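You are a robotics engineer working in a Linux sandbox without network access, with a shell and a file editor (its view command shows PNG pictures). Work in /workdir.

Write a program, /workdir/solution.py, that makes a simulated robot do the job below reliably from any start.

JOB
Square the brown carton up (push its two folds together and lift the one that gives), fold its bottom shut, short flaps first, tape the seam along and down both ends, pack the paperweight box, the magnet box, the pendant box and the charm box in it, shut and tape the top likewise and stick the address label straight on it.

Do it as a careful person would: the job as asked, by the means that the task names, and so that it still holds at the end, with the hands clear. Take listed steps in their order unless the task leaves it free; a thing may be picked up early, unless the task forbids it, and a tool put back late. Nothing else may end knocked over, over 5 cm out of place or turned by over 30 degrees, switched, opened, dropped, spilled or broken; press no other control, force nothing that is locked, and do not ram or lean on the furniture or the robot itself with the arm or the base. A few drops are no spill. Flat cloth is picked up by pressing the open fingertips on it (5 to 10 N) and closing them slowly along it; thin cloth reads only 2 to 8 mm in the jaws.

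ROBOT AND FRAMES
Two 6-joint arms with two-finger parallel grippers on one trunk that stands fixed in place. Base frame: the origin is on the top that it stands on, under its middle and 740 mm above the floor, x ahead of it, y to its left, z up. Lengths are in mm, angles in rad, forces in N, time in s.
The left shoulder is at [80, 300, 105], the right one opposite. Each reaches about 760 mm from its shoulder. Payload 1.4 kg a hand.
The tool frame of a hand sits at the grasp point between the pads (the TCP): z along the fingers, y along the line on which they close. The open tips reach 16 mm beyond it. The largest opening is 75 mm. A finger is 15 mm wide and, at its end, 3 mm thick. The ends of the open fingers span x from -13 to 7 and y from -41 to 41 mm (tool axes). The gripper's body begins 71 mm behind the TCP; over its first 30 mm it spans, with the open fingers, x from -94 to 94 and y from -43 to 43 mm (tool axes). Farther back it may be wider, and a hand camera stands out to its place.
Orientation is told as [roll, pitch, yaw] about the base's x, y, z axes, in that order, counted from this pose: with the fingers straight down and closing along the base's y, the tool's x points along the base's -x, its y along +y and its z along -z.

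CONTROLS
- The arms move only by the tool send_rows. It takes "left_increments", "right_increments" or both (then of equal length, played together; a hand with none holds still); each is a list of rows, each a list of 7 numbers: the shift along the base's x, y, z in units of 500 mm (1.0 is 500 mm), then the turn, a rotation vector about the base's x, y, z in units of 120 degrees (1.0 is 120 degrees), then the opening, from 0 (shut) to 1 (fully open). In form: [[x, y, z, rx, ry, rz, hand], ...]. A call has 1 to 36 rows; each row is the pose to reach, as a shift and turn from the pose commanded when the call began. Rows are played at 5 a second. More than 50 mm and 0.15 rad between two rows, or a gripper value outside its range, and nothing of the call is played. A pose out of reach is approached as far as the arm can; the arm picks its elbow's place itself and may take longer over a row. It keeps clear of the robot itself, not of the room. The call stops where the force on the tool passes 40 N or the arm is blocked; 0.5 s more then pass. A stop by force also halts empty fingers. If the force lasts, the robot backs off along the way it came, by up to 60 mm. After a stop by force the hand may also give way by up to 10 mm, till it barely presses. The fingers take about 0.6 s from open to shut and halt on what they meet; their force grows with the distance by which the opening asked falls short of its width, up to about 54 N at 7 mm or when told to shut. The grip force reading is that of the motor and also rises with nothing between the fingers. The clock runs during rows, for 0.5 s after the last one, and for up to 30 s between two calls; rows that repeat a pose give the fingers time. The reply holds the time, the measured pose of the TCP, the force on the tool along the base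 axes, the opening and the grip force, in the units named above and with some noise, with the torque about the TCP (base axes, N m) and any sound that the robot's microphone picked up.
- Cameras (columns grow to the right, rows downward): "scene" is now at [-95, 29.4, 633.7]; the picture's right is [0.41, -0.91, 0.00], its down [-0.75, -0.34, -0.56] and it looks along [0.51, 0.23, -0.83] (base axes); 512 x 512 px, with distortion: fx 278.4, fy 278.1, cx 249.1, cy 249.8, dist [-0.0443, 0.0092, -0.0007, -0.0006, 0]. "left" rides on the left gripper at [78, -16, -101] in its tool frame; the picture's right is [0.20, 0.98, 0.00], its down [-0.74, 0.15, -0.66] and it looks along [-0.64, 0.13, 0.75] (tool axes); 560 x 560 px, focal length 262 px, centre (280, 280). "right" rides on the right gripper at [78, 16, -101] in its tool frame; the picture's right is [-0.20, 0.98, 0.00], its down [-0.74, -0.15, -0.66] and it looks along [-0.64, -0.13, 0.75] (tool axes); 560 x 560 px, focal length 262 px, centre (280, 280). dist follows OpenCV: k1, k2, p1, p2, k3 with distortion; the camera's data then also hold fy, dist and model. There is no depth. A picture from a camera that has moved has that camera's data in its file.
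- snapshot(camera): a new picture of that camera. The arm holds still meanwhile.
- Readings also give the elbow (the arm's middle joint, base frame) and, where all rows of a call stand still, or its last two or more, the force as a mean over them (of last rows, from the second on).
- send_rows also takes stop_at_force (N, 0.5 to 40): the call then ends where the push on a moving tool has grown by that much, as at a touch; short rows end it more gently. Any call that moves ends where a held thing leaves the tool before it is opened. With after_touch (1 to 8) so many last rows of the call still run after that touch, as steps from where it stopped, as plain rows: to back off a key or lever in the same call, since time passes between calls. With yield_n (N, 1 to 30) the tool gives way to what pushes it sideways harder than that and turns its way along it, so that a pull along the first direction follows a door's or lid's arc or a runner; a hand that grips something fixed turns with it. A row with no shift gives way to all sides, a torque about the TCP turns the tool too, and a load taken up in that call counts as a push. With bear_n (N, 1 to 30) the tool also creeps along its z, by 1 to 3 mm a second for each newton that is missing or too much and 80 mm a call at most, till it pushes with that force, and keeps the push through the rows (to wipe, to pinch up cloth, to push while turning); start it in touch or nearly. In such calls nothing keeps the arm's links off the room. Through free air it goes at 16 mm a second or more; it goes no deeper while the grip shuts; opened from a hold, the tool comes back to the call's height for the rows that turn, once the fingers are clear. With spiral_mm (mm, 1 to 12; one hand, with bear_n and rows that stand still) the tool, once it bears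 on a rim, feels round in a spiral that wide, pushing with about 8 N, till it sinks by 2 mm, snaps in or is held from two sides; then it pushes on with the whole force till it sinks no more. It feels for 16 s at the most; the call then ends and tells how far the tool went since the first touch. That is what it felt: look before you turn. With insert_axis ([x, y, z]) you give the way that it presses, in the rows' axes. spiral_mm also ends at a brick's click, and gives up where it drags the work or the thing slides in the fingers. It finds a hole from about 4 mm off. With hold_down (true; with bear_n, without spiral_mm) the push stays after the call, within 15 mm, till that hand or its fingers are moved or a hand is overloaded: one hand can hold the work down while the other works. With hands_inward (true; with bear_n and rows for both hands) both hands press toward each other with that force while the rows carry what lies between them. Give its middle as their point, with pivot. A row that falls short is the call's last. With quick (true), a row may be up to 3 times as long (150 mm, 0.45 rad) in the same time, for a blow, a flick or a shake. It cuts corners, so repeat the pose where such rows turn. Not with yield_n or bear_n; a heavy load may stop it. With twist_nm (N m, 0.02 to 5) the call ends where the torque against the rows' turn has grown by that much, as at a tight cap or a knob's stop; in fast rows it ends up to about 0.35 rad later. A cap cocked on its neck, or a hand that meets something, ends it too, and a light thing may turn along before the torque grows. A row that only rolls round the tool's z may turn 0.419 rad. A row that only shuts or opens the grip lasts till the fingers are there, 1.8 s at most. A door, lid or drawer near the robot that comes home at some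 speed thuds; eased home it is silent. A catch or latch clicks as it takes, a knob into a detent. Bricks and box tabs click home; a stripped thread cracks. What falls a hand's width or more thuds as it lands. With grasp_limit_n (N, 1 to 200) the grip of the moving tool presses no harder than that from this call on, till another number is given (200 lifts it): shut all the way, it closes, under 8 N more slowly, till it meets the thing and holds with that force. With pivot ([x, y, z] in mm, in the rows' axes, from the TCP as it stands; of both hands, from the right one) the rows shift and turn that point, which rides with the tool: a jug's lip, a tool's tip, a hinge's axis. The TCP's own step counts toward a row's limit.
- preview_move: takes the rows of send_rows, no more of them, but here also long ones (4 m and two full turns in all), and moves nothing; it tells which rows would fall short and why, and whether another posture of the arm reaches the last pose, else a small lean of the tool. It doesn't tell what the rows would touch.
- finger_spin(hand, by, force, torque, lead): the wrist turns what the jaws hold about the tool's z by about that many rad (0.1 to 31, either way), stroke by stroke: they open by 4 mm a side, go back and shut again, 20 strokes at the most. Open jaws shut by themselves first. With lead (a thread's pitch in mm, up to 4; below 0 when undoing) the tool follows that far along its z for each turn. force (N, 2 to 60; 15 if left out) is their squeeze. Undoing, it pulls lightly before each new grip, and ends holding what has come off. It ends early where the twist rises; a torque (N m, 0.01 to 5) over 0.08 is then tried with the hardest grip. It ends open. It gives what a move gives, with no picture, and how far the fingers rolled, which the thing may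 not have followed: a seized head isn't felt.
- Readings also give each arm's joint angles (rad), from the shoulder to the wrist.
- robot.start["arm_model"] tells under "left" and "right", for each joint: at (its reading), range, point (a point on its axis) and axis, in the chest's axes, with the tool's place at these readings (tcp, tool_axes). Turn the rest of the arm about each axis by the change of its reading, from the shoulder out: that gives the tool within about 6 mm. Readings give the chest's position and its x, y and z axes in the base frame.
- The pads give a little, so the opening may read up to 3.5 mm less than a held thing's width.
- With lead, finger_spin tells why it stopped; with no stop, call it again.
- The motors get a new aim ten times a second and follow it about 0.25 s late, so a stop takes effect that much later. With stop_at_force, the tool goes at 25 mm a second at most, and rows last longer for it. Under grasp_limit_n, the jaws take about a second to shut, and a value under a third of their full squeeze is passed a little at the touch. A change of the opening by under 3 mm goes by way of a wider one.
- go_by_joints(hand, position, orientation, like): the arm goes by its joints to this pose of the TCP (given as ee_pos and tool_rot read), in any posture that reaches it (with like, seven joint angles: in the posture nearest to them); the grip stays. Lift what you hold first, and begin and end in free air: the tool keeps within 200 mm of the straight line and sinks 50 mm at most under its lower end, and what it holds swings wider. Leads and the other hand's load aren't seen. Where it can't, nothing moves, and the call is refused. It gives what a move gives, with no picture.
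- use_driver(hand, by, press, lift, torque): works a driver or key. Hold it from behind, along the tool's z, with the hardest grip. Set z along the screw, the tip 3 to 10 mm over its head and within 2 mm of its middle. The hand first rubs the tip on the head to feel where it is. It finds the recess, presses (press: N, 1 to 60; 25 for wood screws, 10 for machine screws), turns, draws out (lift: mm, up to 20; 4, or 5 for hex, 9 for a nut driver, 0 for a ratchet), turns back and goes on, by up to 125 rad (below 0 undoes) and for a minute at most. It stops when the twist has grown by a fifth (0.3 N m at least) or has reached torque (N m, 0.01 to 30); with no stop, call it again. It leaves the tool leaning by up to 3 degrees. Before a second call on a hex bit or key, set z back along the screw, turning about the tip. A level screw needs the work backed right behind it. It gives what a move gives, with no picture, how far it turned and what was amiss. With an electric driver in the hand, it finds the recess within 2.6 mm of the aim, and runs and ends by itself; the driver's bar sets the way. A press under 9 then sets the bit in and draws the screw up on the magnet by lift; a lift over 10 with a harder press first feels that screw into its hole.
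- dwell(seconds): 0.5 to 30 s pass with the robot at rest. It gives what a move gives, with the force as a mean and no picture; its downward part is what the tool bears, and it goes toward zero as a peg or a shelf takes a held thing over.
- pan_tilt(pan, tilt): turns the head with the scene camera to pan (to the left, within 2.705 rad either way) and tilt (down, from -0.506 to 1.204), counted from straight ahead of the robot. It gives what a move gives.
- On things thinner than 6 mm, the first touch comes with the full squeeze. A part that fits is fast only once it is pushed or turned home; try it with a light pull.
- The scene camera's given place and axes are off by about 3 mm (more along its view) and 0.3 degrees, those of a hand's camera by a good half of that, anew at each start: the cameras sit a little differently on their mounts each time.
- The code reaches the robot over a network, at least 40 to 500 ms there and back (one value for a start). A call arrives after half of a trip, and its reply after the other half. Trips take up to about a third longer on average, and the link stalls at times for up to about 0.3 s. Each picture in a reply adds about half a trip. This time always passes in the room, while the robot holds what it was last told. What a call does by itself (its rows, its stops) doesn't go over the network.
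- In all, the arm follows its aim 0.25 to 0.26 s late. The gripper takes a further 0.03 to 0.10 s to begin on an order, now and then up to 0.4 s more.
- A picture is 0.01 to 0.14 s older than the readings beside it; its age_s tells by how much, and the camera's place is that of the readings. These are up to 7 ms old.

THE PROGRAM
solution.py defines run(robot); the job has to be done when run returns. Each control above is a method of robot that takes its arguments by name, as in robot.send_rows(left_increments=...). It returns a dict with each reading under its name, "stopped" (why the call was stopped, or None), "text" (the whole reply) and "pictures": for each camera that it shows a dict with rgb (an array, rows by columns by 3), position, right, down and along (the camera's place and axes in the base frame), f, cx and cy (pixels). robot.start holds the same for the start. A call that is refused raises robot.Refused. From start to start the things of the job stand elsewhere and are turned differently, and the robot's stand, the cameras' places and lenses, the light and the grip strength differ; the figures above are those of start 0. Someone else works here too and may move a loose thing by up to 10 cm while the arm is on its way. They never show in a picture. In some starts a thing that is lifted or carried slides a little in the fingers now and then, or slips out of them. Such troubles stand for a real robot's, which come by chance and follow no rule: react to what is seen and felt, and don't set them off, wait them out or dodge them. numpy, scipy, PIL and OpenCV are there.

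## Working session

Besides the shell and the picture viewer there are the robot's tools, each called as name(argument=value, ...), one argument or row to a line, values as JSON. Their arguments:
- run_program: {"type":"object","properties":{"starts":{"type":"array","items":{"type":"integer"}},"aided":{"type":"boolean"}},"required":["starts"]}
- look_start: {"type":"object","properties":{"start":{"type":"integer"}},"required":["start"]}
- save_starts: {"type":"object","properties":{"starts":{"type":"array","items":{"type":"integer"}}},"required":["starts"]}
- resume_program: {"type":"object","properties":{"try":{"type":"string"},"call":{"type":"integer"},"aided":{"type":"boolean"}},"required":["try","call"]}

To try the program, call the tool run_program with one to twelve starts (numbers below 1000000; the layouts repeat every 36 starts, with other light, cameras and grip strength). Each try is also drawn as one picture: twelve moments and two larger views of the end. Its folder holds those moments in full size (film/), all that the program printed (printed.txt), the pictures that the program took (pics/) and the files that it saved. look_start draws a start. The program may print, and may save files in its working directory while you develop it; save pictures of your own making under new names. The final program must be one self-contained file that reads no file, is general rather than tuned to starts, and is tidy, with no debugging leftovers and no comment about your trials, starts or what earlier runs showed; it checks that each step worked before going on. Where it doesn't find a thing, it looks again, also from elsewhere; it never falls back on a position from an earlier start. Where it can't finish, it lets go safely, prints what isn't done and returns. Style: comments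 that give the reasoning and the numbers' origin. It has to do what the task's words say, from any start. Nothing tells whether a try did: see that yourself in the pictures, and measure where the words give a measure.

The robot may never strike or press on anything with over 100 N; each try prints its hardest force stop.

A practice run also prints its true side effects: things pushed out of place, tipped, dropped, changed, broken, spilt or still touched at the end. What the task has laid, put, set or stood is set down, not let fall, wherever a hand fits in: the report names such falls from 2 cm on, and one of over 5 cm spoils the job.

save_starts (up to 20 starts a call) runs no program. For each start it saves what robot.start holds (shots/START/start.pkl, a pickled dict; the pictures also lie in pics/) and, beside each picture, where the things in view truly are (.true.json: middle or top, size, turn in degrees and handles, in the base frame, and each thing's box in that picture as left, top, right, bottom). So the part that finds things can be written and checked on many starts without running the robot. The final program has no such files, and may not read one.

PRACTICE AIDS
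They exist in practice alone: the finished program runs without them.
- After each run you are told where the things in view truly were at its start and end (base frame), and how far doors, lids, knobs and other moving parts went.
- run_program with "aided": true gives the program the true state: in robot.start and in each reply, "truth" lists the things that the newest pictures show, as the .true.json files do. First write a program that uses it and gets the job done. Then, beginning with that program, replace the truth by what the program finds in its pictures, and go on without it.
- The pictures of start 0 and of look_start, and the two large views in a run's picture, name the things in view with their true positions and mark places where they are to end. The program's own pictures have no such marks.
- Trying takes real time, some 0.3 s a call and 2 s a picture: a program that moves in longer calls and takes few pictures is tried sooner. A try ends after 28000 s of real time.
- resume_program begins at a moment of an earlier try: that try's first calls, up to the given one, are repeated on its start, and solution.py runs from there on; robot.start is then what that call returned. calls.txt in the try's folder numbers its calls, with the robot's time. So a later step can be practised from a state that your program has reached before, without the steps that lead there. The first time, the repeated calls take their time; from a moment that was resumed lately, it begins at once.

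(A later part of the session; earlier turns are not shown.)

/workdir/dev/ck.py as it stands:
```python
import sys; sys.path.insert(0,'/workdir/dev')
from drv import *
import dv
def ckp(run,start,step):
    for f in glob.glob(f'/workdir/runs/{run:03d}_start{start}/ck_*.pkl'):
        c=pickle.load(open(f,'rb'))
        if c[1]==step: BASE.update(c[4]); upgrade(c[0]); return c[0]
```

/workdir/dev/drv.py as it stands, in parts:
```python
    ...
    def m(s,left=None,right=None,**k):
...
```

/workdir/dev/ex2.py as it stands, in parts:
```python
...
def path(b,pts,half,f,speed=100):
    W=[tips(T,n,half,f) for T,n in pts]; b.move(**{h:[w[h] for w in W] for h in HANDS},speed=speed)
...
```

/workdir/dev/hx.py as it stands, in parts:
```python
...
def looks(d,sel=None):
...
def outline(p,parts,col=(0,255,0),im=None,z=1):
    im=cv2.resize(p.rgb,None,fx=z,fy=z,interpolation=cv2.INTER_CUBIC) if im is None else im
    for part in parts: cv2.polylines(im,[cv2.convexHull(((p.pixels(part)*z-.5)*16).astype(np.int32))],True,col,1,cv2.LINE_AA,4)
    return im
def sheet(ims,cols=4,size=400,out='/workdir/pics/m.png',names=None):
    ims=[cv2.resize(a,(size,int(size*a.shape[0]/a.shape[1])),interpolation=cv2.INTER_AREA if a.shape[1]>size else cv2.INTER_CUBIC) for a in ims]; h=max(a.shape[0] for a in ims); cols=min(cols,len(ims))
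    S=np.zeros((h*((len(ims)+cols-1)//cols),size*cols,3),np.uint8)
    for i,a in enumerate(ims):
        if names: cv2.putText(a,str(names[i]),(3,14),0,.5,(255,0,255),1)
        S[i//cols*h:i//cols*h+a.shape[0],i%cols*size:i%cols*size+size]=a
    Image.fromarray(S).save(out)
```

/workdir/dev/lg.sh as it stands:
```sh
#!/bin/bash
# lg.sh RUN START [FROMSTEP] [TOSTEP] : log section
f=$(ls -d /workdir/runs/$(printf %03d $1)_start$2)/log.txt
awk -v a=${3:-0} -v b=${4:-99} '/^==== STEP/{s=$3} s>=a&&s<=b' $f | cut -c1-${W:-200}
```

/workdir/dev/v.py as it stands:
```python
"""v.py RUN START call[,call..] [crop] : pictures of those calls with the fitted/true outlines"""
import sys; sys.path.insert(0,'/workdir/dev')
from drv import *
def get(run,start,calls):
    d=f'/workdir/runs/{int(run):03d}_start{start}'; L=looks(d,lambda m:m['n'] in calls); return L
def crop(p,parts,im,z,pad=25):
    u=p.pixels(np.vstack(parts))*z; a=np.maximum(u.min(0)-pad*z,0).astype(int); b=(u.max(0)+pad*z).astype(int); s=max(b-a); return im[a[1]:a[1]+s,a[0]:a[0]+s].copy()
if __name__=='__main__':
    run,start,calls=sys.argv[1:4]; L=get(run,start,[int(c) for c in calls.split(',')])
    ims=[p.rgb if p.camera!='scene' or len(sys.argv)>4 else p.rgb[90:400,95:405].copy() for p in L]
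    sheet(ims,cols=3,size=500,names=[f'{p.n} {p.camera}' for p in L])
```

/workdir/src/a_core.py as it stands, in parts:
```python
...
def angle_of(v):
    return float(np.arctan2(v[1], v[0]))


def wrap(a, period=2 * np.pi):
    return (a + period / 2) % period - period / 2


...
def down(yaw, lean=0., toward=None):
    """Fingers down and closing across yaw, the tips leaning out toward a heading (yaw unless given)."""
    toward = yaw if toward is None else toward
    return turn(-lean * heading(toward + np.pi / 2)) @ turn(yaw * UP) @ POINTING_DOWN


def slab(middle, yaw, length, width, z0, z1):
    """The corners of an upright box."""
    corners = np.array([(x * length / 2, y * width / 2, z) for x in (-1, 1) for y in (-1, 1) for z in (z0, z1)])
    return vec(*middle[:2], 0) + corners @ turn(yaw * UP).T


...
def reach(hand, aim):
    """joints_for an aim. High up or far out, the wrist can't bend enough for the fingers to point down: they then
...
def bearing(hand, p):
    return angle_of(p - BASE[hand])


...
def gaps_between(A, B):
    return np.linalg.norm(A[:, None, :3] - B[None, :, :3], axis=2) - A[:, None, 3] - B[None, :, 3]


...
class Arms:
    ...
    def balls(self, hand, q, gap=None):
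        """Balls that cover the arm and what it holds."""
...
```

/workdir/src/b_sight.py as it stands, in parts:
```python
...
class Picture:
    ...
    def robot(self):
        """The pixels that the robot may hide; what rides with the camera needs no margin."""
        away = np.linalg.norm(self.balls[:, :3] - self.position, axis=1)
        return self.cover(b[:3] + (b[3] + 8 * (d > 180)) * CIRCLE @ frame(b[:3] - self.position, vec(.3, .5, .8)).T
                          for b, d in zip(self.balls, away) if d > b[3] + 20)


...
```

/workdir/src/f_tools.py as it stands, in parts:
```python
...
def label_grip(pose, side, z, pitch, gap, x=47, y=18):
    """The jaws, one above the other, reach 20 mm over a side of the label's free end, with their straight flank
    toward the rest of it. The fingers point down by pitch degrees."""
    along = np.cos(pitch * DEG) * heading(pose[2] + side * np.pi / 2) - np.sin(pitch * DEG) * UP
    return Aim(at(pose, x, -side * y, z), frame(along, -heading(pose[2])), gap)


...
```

```bash
cd /workdir && W=150 dev/lg.sh 92 235 13 13 | head -14;  W=150 dev/lg.sh 92 367 13 13 | grep -v "SEE  "| head -40; grep -h LABELEND runs/092_*/log.txt | cut -c1-110; grep -B4 "meet the robot" runs/092_start28/log.txt | head -7 | cut -c1-330
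```

```text
==== STEP 13 sticking the label on
461 SEE stick_label:378 carton [297. -21.] [12. 89. 89. 90.  2.] ov 0.95 | true [297. -21.  52.] a=12 ez=[ -0.   0. 100.] th=87 bt=90 fb=90 ft=90 lt=9
462 735s take_label:325 R [328 -417 225] off[-2 3 -5] 2d F[0 0 -1] g30
463 737s take_label:325 L [291 516 148] off[1 -1 -2] 1d F[2 0 1] g31
466 SEE take_label:326 label [159. 635.] [-3.] ov 0.60 | true [242.0, 586.0, 75.0] 76.0 tilt 0
467 740s take_label:325 R [328 -417 226] off[-2 3 -4] 2d F[1 -0 -0] g30
468 741s take_label:325 L [218 572 149] off[-0 -2 -0] 0d F[4 0 1] g31
470 SEE take_label:326 label [392. 649.] [139.] ov 0.69 | true [242.0, 586.0, 75.0] 76.0 tilt 0
471 742s take_label:325 R [328 -417 226] off[-2 3 -4] 2d F[0 -0 -1] g30
472 746s take_label:325 L [231 633 273] off[2 -1 -9] 2d F[0 0 -1] g31
473 749s take_label:325 L [305 643 141] off[0 -0 3] 0d F[1 -0 1] g31
476 753s find:103 L [329 419 225] off[-1 -1 -5] 1d F[-1 1 -3] g31
477 754s find:103 R [328 -418 227] off[-2 2 -3] 1d F[-1 0 -0] g30
483 SEE take_label:326 label [104. 348.] [61.] ov 0.84 | true [242.0, 586.0, 75.0] 76.0 tilt 0
==== STEP 13 sticking the label on
457 SEE stick_label:378 carton [290.   5.] [10. 88. 88. 90.  2.] ov 0.96 | true [290.   6.  52.] a=10 ez=[  0.  -0. 100.] th=87 bt=90 ft=90 lt=90 rt=9
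458 757s take_label:325 R [327 -416 226] off[-3 4 -4] 1d F[-1 1 -2] g30
459 760s take_label:325 L [303 620 148] off[2 -1 4] 1d F[2 -0 2] g30
462 SEE take_label:326 label [239. 683.] [-7.] ov 0.92 | true [243.0, 685.0, 75.0] 84.0 tilt 0
463 763s take_label:330 L [297 620 96] off[2 -1 4] 1d F[1 -0 2] g30
464 764s take_label:330 L [293 622 91] off[1 -1 4] 1d F[2 0 2] g30
465 765s take_label:331 L [294 654 71] off[-4 -4 -2] 1d F[-1 -2 0] g30
466 766s take_label:332 L [284 659 69] off[0 -0 -4] 1d F[4 0 -2] g30
467 767s take_label:332 L [284 660 75] off[-0 1 -1] 0d F[2 1 -1] g30
468 769s take_label:333 L [284 660 75] off[-0 1 -1] 0d F[1 1 1] g0
469 773s take_label:334 L [285 659 206] off[2 -0 -10] 1d F[-1 -1 -2] g0
470 778s take_label:337 L [245 12 207] off[2 -1 3] 1d F[2 -1 1] g0
473 780s lay_label:357 R [328 -417 227] off[-2 3 -3] 1d F[-1 0 -1] g30
474 781s lay_label:357 L [244 12 208] off[1 -1 4] 1d F[0 -0 1] g0
475 782s lay_label:358 L [244 12 164] off[1 -1 5] 0d F[-1 1 3] g0
476 783s lay_label:358 L [243 12 157] off[1 -2 3] 0d F[2 -1 -0] g0
477 CONFIRM carton [290.   5.] [10. 87. 86. 90.  3.] ov 0.95 was [290.   5.] [10. 88. 88. 90.  2.]
479 785s lay_label:366 L [257  9 145] off[10 -9 20] 3d F[0 -1 1] g0
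480 789s lay_label:368 R [324  9 156] off[-0 -2 2] 1d F[-4 -3 -3] g30
481 792s lay_label:369 R [316  2 100] off[-8 -10 -4] 4d F[2 1 9] g30
482 793s lay_label:370 L [257 10 145] off[10 -8 20] 3d F[-2 0 2] g14
FAILED stick_label:382 lay_label:372 move:289 between:277 command:265 Trouble: the left hand cannot reach [208.  11. 121.]
While sticking the label on: the left hand cannot reach [208.  11. 121.].
483 794s  L [257 10 145] off[-0 -0 0] 0d F[0 -0 -1] g14
484 796s  R [315  8 103] off[-0 0 1] 0d F[0 0 2] g30
485 797s  L [259 39 178] off[8 -6 20] 3d F[-1 -1 -2] g14
486 798s  L [251 44 189] off[0 -0 -4] 0d F[-1 -1 -2] g14
487 800s  L [251 45 222] off[0 0 -6] 1d F[0 -1 -2] g14
488 801s  L [252 46 256] off[1 2 -7] 1d F[-1 -0 -2] g14
489 802s  R [318 -4 142] off[-1 1 -4] 0d F[-1 -2 -2] g30
490 803s  R [324 -16 183] off[1 1 -8] 4d F[0 1 -0] g30
491 808s  L [331 419 228] off[1 -1 -2] 1d F[-3 -1 -4] g14
492 812s  R [331 -419 230] off[1 1 -0] 1d F[2 -1 4] g30
==== STEP 13 sticking the label on
498 SEE stick_label:378 carton [289.   5.] [ 9. 76. 72. 90.  2.] ov 0.96 | true [290.   6.  53.] a=10 ez=[ -1.   0. 100.] th=87 bt=90 ft=90 rt=91
499 817s stick_label:383 L [331 419 230] off[1 -1 -0] 1d F[-0 -1 -2] g14
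500 821s stick_label:383 R [303  4 155] off[2 -3 1] 1d F[0 0 0] g30
501 823s stick_label:385 R [297 -1 100] off[-4 -8 -4] 3d F[2 2 8] g30
502 824s stick_label:386 R [302  6 120] off[1 -2 -2] 1d F[-2 -3 -3] g30
   LABELEND 506 [291.0, -21.0, 105.0] -75.0 tilt 0 | [291. -16.  52.] a=9 ez=[ -0.   0. 100.] th=87 bt=90 ft=9
   LABELEND 524 [301.0, -64.0, 105.0] 102.0 tilt 0 | [295. -65.  52.] a=11 ez=[  0.  -0. 100.] th=87 bt=90 ft=
   LABELEND 510 [303.0, -63.0, 105.0] 102.0 tilt 1 | [297. -65.  52.] a=12 ez=[  0.  -0. 100.] th=87 bt=90 ft=
   LABELEND 617 [309.0, -35.0, 105.0] 103.0 tilt 1 | [303. -37.  52.] a=12 ez=[ -0.   0. 100.] th=88 bt=90 ft=
   LABELEND 494 [264.0, -25.0, 106.0] -75.0 tilt 0 | [293.  -9.  52.] a=9 ez=[ -0.  -0. 100.] th=87 bt=90 ft=9
   LABELEND 512 [277.0, -7.0, 106.0] -76.0 tilt 0 | [290.   6.  53.] a=10 ez=[ -1.   0. 100.] th=87 bt=90 ft=9
105 135s drag:12 R [104 163 89] off[3 -2 4] 0d F[-0 -8 -3] g0
106 136s drag:13 L [248 331 67] off[0 -0 2] 0d F[1 0 2] g0 R [101 164 66] off[0 -1 1] 0d F[0 -1 -0] g0
107 137s drag:13 L [248 331 66] off[-0 -0 1] 0d F[0 1 1] g0 R [101 164 66] off[1 -1 1] 0d F[1 2 2] g0
110 CONFIRM carton [173. 246.] [103.] ov 0.98 was [174. 248.] [103.]
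  >> 111 right hand out of reach, approached as far as the arm can: row 2 (row 2: the arm would meet the robot's body; short by 6.0 mm and 0.0 rad)
FAILED lay_flat_carton:99 drag:16 follow:305 move:301 play:338 Trouble: a move ended early (right hand out of reach, approached as far as the arm can: row 2 (row 2: the arm would meet the robot's body; short by 6.0 mm and 0.0 rad))
While laying the flat carton in front: a move ended early (right hand out of reach, approached as far as the arm can: row 2 (row 2: the arm would meet the robot's body; short by 6.0 mm and 0.0 rad)).
```

```bash
cd /workdir && W=140 dev/lg.sh 92 28 2 2 | grep "drag:1[236]\|FAILED\|SEE lay" | head -24 | cut -c1-130; cat > /tmp/a.py <<'E'
import sys; sys.path.insert(0,'/workdir/dev')
from ck import *
b=ckp(92,28,2); A=b.arms
for yaw in(-1.2,0,1.2):
  for z in (66,35,10):
    p=vec(101,164,z); aim=Aim(p,down(bearing('right',p)+yaw,.25,bearing('right',p)),0); q,m=reach('right',aim); B=A.balls('right',q,0); G=gaps_between(B,MAST_BALLS); i,j=np.unravel_index(G.argmin(),G.shape)
    L=A.balls('left',reach('left',Aim((248,331,z),down(.16,.25),0))[0],0); H=gaps_between(B,L); k,l=np.unravel_index(H.argmin(),H.shape)
    print(yaw,z,(q/DEG).round(),'mast',round(G.min()),i-len(B),B[i].round(),MAST_BALLS[j].round(),'left',round(H.min()),k-len(B),B[k].round(),l-len(L),L[l].round())
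b=ckp(92,367,13); A=b.arms
for y in (20,0,-20,-40,-60,-80):
    out=[]
    for pitch in (3,10,18):
        pose=(292,y,10*DEG+np.pi)
        out.append([round(200*reach('left',label_grip(pose,1,104+z,pitch,0,x,15))[1]) for z,x in((26,45),(22,85))])
    print(y,out)
E
python /tmp/a.py
```

```text
103 SEE lay_flat_carton:75 carton [174. 248.] [103.] ov 0.97 | true [176. 247.   7.] a=-77 ez=[-97. -22.  -1.] th=2 
104 130s drag:12 L [247 331 86] off[-1 -0 1] 1d F[2 2 2] g0
105 135s drag:12 R [104 163 89] off[3 -2 4] 0d F[-0 -8 -3] g0
106 136s drag:13 L [248 331 67] off[0 -0 2] 0d F[1 0 2] g0 R [101 164 66] off[0 -1 1] 0d F[0 -1 -0] g0
107 137s drag:13 L [248 331 66] off[-0 -0 1] 0d F[0 1 1] g0 R [101 164 66] off[1 -1 1] 0d F[1 2 2] g0
FAILED lay_flat_carton:99 drag:16 follow:305 move:301 play:338 Trouble: a move ended early (right hand out of reach, approached as
133 SEE lay_flat_carton:75 carton [174. 248.] [103.] ov 0.96 | true [176. 247.   7.] a=-77 ez=[-97. -22.  -1.] th=2 
134 167s drag:12 L [247 330 85] off[-1 -0 0] 1d F[1 0 2] g0
135 172s drag:12 R [149 87 87] off[0 -1 4] 1d F[-1 -7 -3] g0
136 173s drag:12 R [103 161 88] off[2 -3 3] 0d F[1 0 1] g0
137 174s drag:13 L [247 330 67] off[-1 -1 2] 1d F[1 1 1] g0 R [102 164 67] off[1 -0 2] 0d F[-1 -2 0] g0
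138 175s drag:13 L [248 330 67] off[-0 -1 2] 1d F[0 0 1] g0 R [101 164 67] off[1 -1 2] 0d F[-0 2 -0] g0
FAILED lay_flat_carton:99 drag:16 follow:305 move:301 play:338 Trouble: a move ended early (right hand out of reach, approached as
164 SEE lay_flat_carton:75 carton [174. 248.] [103.] ov 0.97 | true [176. 247.   7.] a=-77 ez=[-97. -22.  -1.] th=2 
165 206s drag:12 L [232 394 86] off[-1 -1 1] 1d F[2 0 2] g0
166 210s drag:12 R [202 121 88] off[-1 0 3] 0d F[2 3 2] g0
167 211s drag:13 L [233 395 67] off[-1 0 2] 1d F[1 1 1] g0 R [201 121 64] off[-2 1 -1] 0d F[1 4 2] g0
168 212s drag:13 L [233 395 67] off[-2 1 2] 1d F[-0 -1 2] g0 R [202 121 64] off[-2 0 -1] 0d F[-0 1 1] g0
172 214s drag:16 L [229 393  9] off[-5 -1 -1] 1d F[-1 4 6] g0 R [201 120  8] off[-2 -1 -2] 1d F[-0 2 4] g0
178 SEE lay_flat_carton:75 carton [286.  82.] [90.] ov 0.98 | true [286.  83.   7.] a=-89 ez=[-100.   -1.    0.] th=2 
-1.2 66 [82. 34. 70. 61. -1. 64.] mast 76 -17 [ 12. 122. 185.  26.] [-12.   0. 168.  24.] left 62 -22 [165. 187. 169.  24.] -17 [137. 296. 168.  26.]
-1.2 35 [82. 35. 76. 54. -1. 64.] mast 65 -17 [ 12. 122. 154.  26.] [ 0.  0. 90. 48.] left 62 -22 [165. 187. 138.  24.] -17 [137. 296. 137.  26.]
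-1.2 10 [82. 36. 80. 49. -1. 64.] mast 55 -17 [ 12. 122. 129.  26.] [ 0.  0. 90. 48.] left 62 -22 [165. 187. 113.  24.] -17 [137. 296. 112.  26.]
0 66 [87. 42. 57. 67.  0. -0.] mast 47 -17 [ 78.  50. 168.  26.] [ 0.  0. 90. 48.] left 27 -22 [ 79. 217. 175.  24.] -3 [ 62. 299. 153.  36.]
0 35 [87. 41. 64. 60.  0. -0.] mast 30 -17 [ 78.  50. 137.  26.] [ 0.  0. 90. 48.] left 24 -22 [ 79. 217. 144.  24.] -3 [ 63. 299. 154.  36.]
0 10 [87. 42. 69. 55.  0. -0.] mast 21 -17 [ 78.  50. 112.  26.] [ 0.  0. 90. 48.] left 18 -16 [104. 218. 212.  44.] -4 [ 47. 296. 204.  36.]
1.2 66 [ 92.  34.  70.  61.   1. -64.] mast 69 -11 [ 64.  -0. 349.  36.] [-62.   0. 318.  24.] left 26 -16 [ 56. 193. 261.  44.] -5 [ 21. 292. 250.  36.]
1.2 35 [ 92.  35.  76.  54.   1. -64.] mast 64 -11 [ 64.   4. 332.  36.] [-49.   0. 281.  24.] left 27 -16 [ 56. 193. 230.  44.] -5 [ 24. 292. 252.  36.]
1.2 10 [ 92.  36.  80.  49.   1. -64.] mast 59 -11 [ 64.   9. 317.  36.] [-49.   0. 281.  24.] left 24 -16 [ 56. 193. 205.  44.] -4 [ 47. 296. 204.  36.]
20 [[-7, -24], [12, -3], [39, 24]]
0 [[2, -14], [19, 4], [44, 31]]
-20 [[12, -2], [28, 14], [52, 39]]
-40 [[24, 11], [38, 25], [60, 48]]
-60 [[36, 25], [49, 38], [70, 59]]
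-80 [[49, 39], [61, 51], [74, 71]]
```

```bash
cd /workdir && W=130 dev/lg.sh 92 110 13 13 | sed -n 11,24p; cat > /tmp/a.py <<'E'
import sys; sys.path.insert(0,'/workdir/dev')
from v import *
from ck import ckp
ims=[];names=[]
for st in (110,367,16):
    L=looks(f'/workdir/runs/092_start{st}',lambda m:'hanging_label' in m['tag'] or ('stick_label' in m['tag'] and m['tag'][-2:]==['stick_label','look']))
    b=ckp(92,st,13); top,a,_,_=b.box(); side=1 if st!=16 else -1
    for p in L:
        t=p.truth.get('address label',{}); z=(p.tool['left'][0]+p.tool['left'][1]@TIP)[2]
        def shape(pose): return [np.array([at(pose, s * LABEL_LENGTH / 2 * np.cos(pose[3]), t * LABEL_WIDTH / 2, z + (s - 1) * LABEL_LENGTH / 2 * np.sin(pose[3])) for s in (-1, 1) for t in (-1, 1)])]
        pose,ov=fit([p],'white',shape,vec(*top[:2],a+np.pi*(side>0),.15),(1,1,.02,.04))
        print(st,p.n,p.tag[-4:],'fit',pose[:2],pose[2:]/DEG,round(ov,2),'true',t.get('centre'),t.get('yaw'),t.get('tilt'),t.get('foot_top_z'),'hand',round(angle_of(p.tool['left'][1][:,0])/DEG),'a',round(a/DEG))
        im=outline(p,shape(pose) if 'hanging_label' in p.tag else [],z=5); ims.append(crop(p,[slab(top,0,150,150,100,200)],im,5,5)); names.append(f'{st} {p.n}')
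sheet(ims,cols=3,size=400,names=names)
E
python /tmp/a.py
```

```text
475 936s take_label:333 L [367 677 77] off[1 1 0] 1d F[3 0 0] g0
476 940s take_label:334 L [367 675 211] off[1 -0 -6] 16d F[7 4 4] g0
477 947s take_label:337 L [249 -9 204] off[5 -0 -0] 1d F[2 -1 1] g0
480 951s lay_label:357 R [326 -418 229] off[-4 2 -1] 1d F[-0 1 -0] g30
481 952s lay_label:357 L [249 -9 204] off[4 -0 -0] 1d F[0 -1 0] g0
482 954s lay_label:358 L [246 -8 163] off[1 0 4] 1d F[-0 1 2] g0
483 955s lay_label:358 L [244 -9 158] off[1 -1 4] 0d F[-0 2 2] g0
484 CONFIRM carton [291. -16.] [ 9. 89. 89. 90.  2.] ov 0.96 was [291. -16.] [ 9. 90. 90. 90.  2.]
486 958s lay_label:366 L [247 -18 134] off[3 -4 8] 1d F[1 1 2] g0
487 962s lay_label:368 R [327 -15 154] off[1 -5 0] 1d F[-3 -2 -4] g30
488 965s lay_label:369 R [329 -15 102] off[3 -5 -2] 2d F[3 1 7] g30
489 967s lay_label:370 L [248 -17 137] off[3 -3 11] 2d F[0 -1 0] g14
490 972s lay_label:372 L [201  5 201] off[-1 -0 -4] 0d F[-1 -0 -3] g14
491 973s lay_label:373 R [329 -13 156] off[3 -3 2] 1d F[-4 -4 -2] g30
110 479 ['take_label', 'hanging_label', 'look_at_load', 'look'] fit [292.2 -11.4] [186.2  15.3] 0.78 true [296.0, -10.0, 187.0] -79.0 23 [164.0, 209.0] hand 10 a 9
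110 485 ['lay_label', 'hanging_label', 'look_at_load', 'look'] fit [289.7 -13.7] [186.5  16.3] 0.79 true [292.0, -12.0, 142.0] -80.0 22 [120.0, 163.0] hand 10 a 9
110 505 ['work', 'stick_label', 'look'] fit [215.2 -16.9] [185.5  18.6] 0.67 true [291.0, -21.0, 105.0] -75.0 0 [105.0, 105.0] hand -158 a 9
367 472 ['take_label', 'hanging_label', 'look_at_load', 'look'] fit [286.1   1.4] [188.8  13.4] 0.78 true [288.0, 2.0, 194.0] -78.0 21 [174.0, 215.0] hand 10 a 9
367 478 ['lay_label', 'hanging_label', 'look_at_load', 'look'] fit [284.9   1. ] [189.  15.] 0.77 true [286.0, 2.0, 143.0] -78.0 22 [122.0, 164.0] hand 10 a 9
367 511 ['work', 'stick_label', 'look'] fit [229.4  -7.8] [221. 101.] 0.67 true [277.0, -7.0, 106.0] -76.0 0 [105.0, 107.0] hand -158 a 9
16 498 ['take_label', 'hanging_label', 'look_at_load', 'look'] fit [291.  -68.6] [3.8 9.3] 0.84 true [294.0, -67.0, 190.0] 99.0 22 [168.0, 211.0] hand -169 a 12
16 504 ['lay_label', 'hanging_label', 'look_at_load', 'look'] fit [289.8 -68.4] [4.2 9.5] 0.85 true [292.0, -67.0, 145.0] 99.0 23 [123.0, 168.0] hand -169 a 12
16 523 ['work', 'stick_label', 'look'] fit [191.9 -45.9] [-22.1 -29.4] 0.59 true [301.0, -64.0, 105.0] 102.0 0 [105.0, 105.0] hand -157 a 12
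```

View /workdir/pics/m.png

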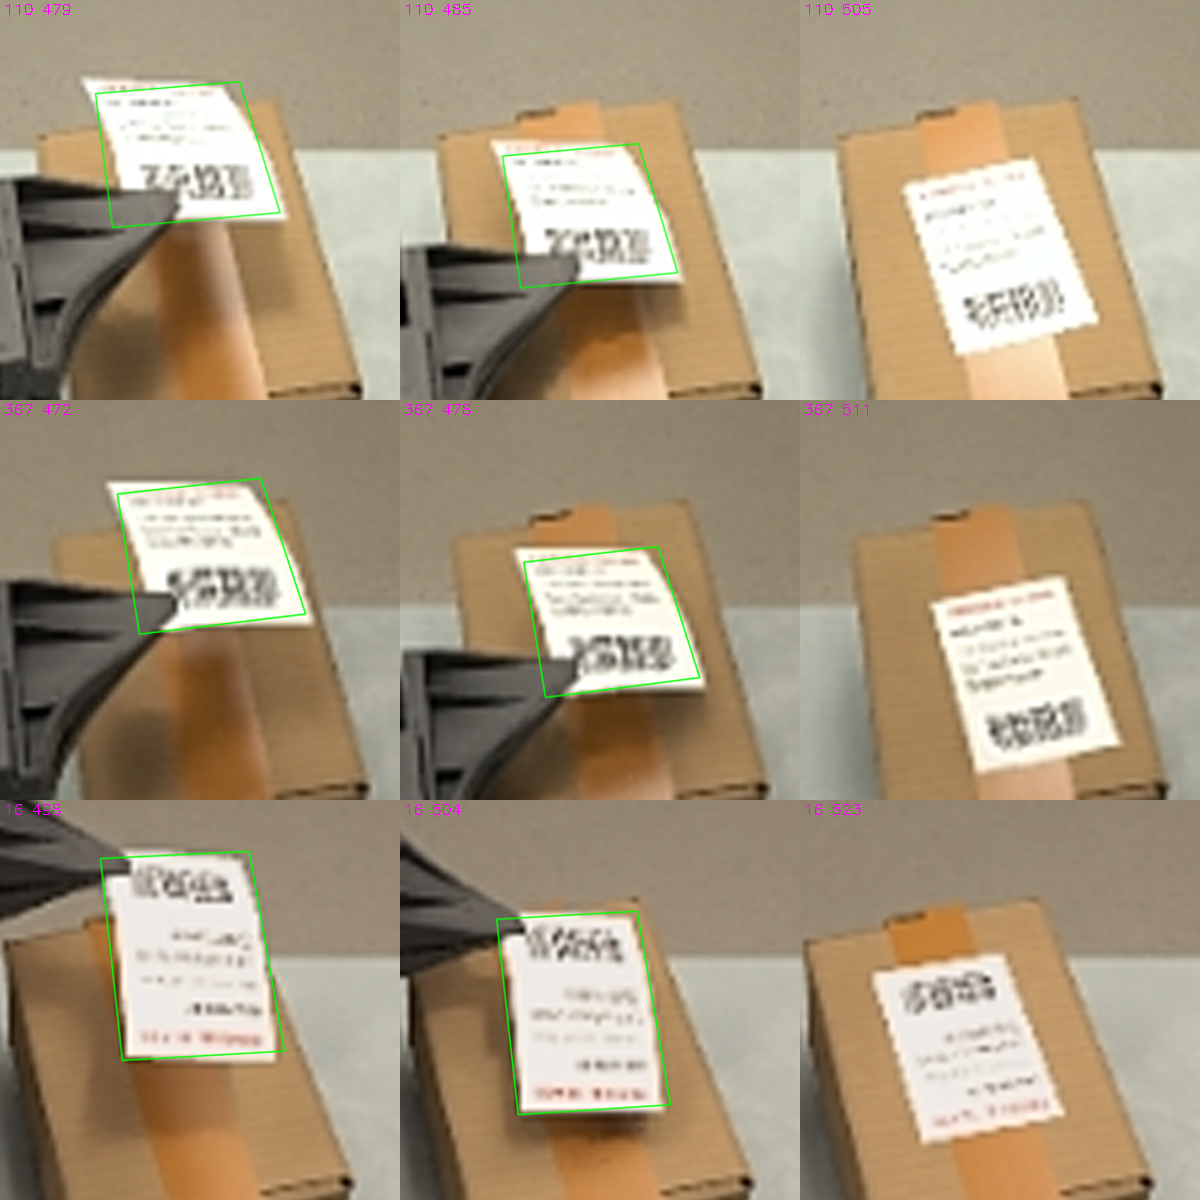

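```bash
cd /workdir && cat > /tmp/a.py <<'E'
import sys; sys.path.insert(0,'/workdir/dev')
from v import *
from ck import ckp
ims=[];names=[]
for st,final in ((110,15),(367,14),(293,15),(16,12),(190,12),(284,13)):
    L=looks(f'/workdir/runs/092_start{st}',lambda m:'lay_label' in m['tag'] and 'hanging_label' in m['tag'])
    b=ckp(92,st,13); top,a,_,_=b.box(); side=1 if st in(110,367,293) else -1
    for p in L:
        t=p.truth.get('address label',{}); z=(p.tool['left'][0]+p.tool['left'][1]@TIP)[2]
        def shape(pose): return [np.array([at(pose, s * LABEL_LENGTH / 2 * np.cos(pose[3]), t * LABEL_WIDTH / 2, z + (s - 1) * LABEL_LENGTH / 2 * np.sin(pose[3])) for s in (-1, 1) for t in (-1, 1)])]
        old,ov=fit([p],'white',shape,vec(*top[:2],a+np.pi*(side>0),.15),(1,1,.02,.04))
        def shape(pose):
            droop,roll=pose[3:]
            return [np.array([at(pose, x*np.cos(droop), y*np.cos(roll), z + (x-47)*np.sin(droop) - (side*y+22)*np.sin(roll)) for x in (-57,57) for y in (-38,38)])]
        out=[]
        for hide in (0,1):
            m=p.mask
            if hide: p.mask=lambda c: m(c)*(1-p.robot())
            pose,ov2=fit([p],'white',shape,vec(*top[:2],a+np.pi*(side>0),.25,.25),(1,1,.02,.04,.04)); out.append((pose[:2].round(),(pose[2:]/DEG).round(1),round(ov2,2)))
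        corr=wrap(a-old[2],np.pi)/DEG
        print(st,'old',old[2:]/DEG,round(ov,2),'new',*out[0],'|',*out[1],'| implied',round(final-corr,1))
        im=outline(p,shape(pose),z=5); ims.append(crop(p,[slab(top,0,150,150,100,200)],im,5,5)); names.append(f'{st} {p.n}')
sheet(ims,cols=6,size=260,names=names)
E
python /tmp/a.py
```

```text
110 old [186.5  16.3] 0.79 new [293. -16.] [191.9  15.6  16.2] 0.84 | [293. -16.] [192.2  15.5  16.5] 0.83 | implied 12.2
367 old [189.  15.] 0.77 new [288.  -1.] [194.4  13.8  16. ] 0.82 | [288.  -1.] [194.5  13.7  16.4] 0.81 | implied 13.5
293 old [185.8  23. ] 0.67 new [291. -16.] [191.7  16.3  16.1] 0.8 | [312. -13.] [189.6  28.3  14.8] 0.84 | implied 11.5
16 old [4.2 9.5] 0.85 new [295. -70.] [ 4.7 12.  15.4] 0.92 | [295. -70.] [ 4.6 12.  15.6] 0.92 | implied 4.7
190 old [ 5.3 11.3] 0.88 new [301. -68.] [ 5.5 12.6 13. ] 0.95 | [301. -68.] [ 5.4 12.5 13. ] 0.94 | implied 6.0
284 old [ 5.9 12.4] 0.87 new [306. -44.] [ 5.7 14.  14.6] 0.93 | [307. -44.] [ 5.7 14.1 14.7] 0.92 | implied 6.3
```

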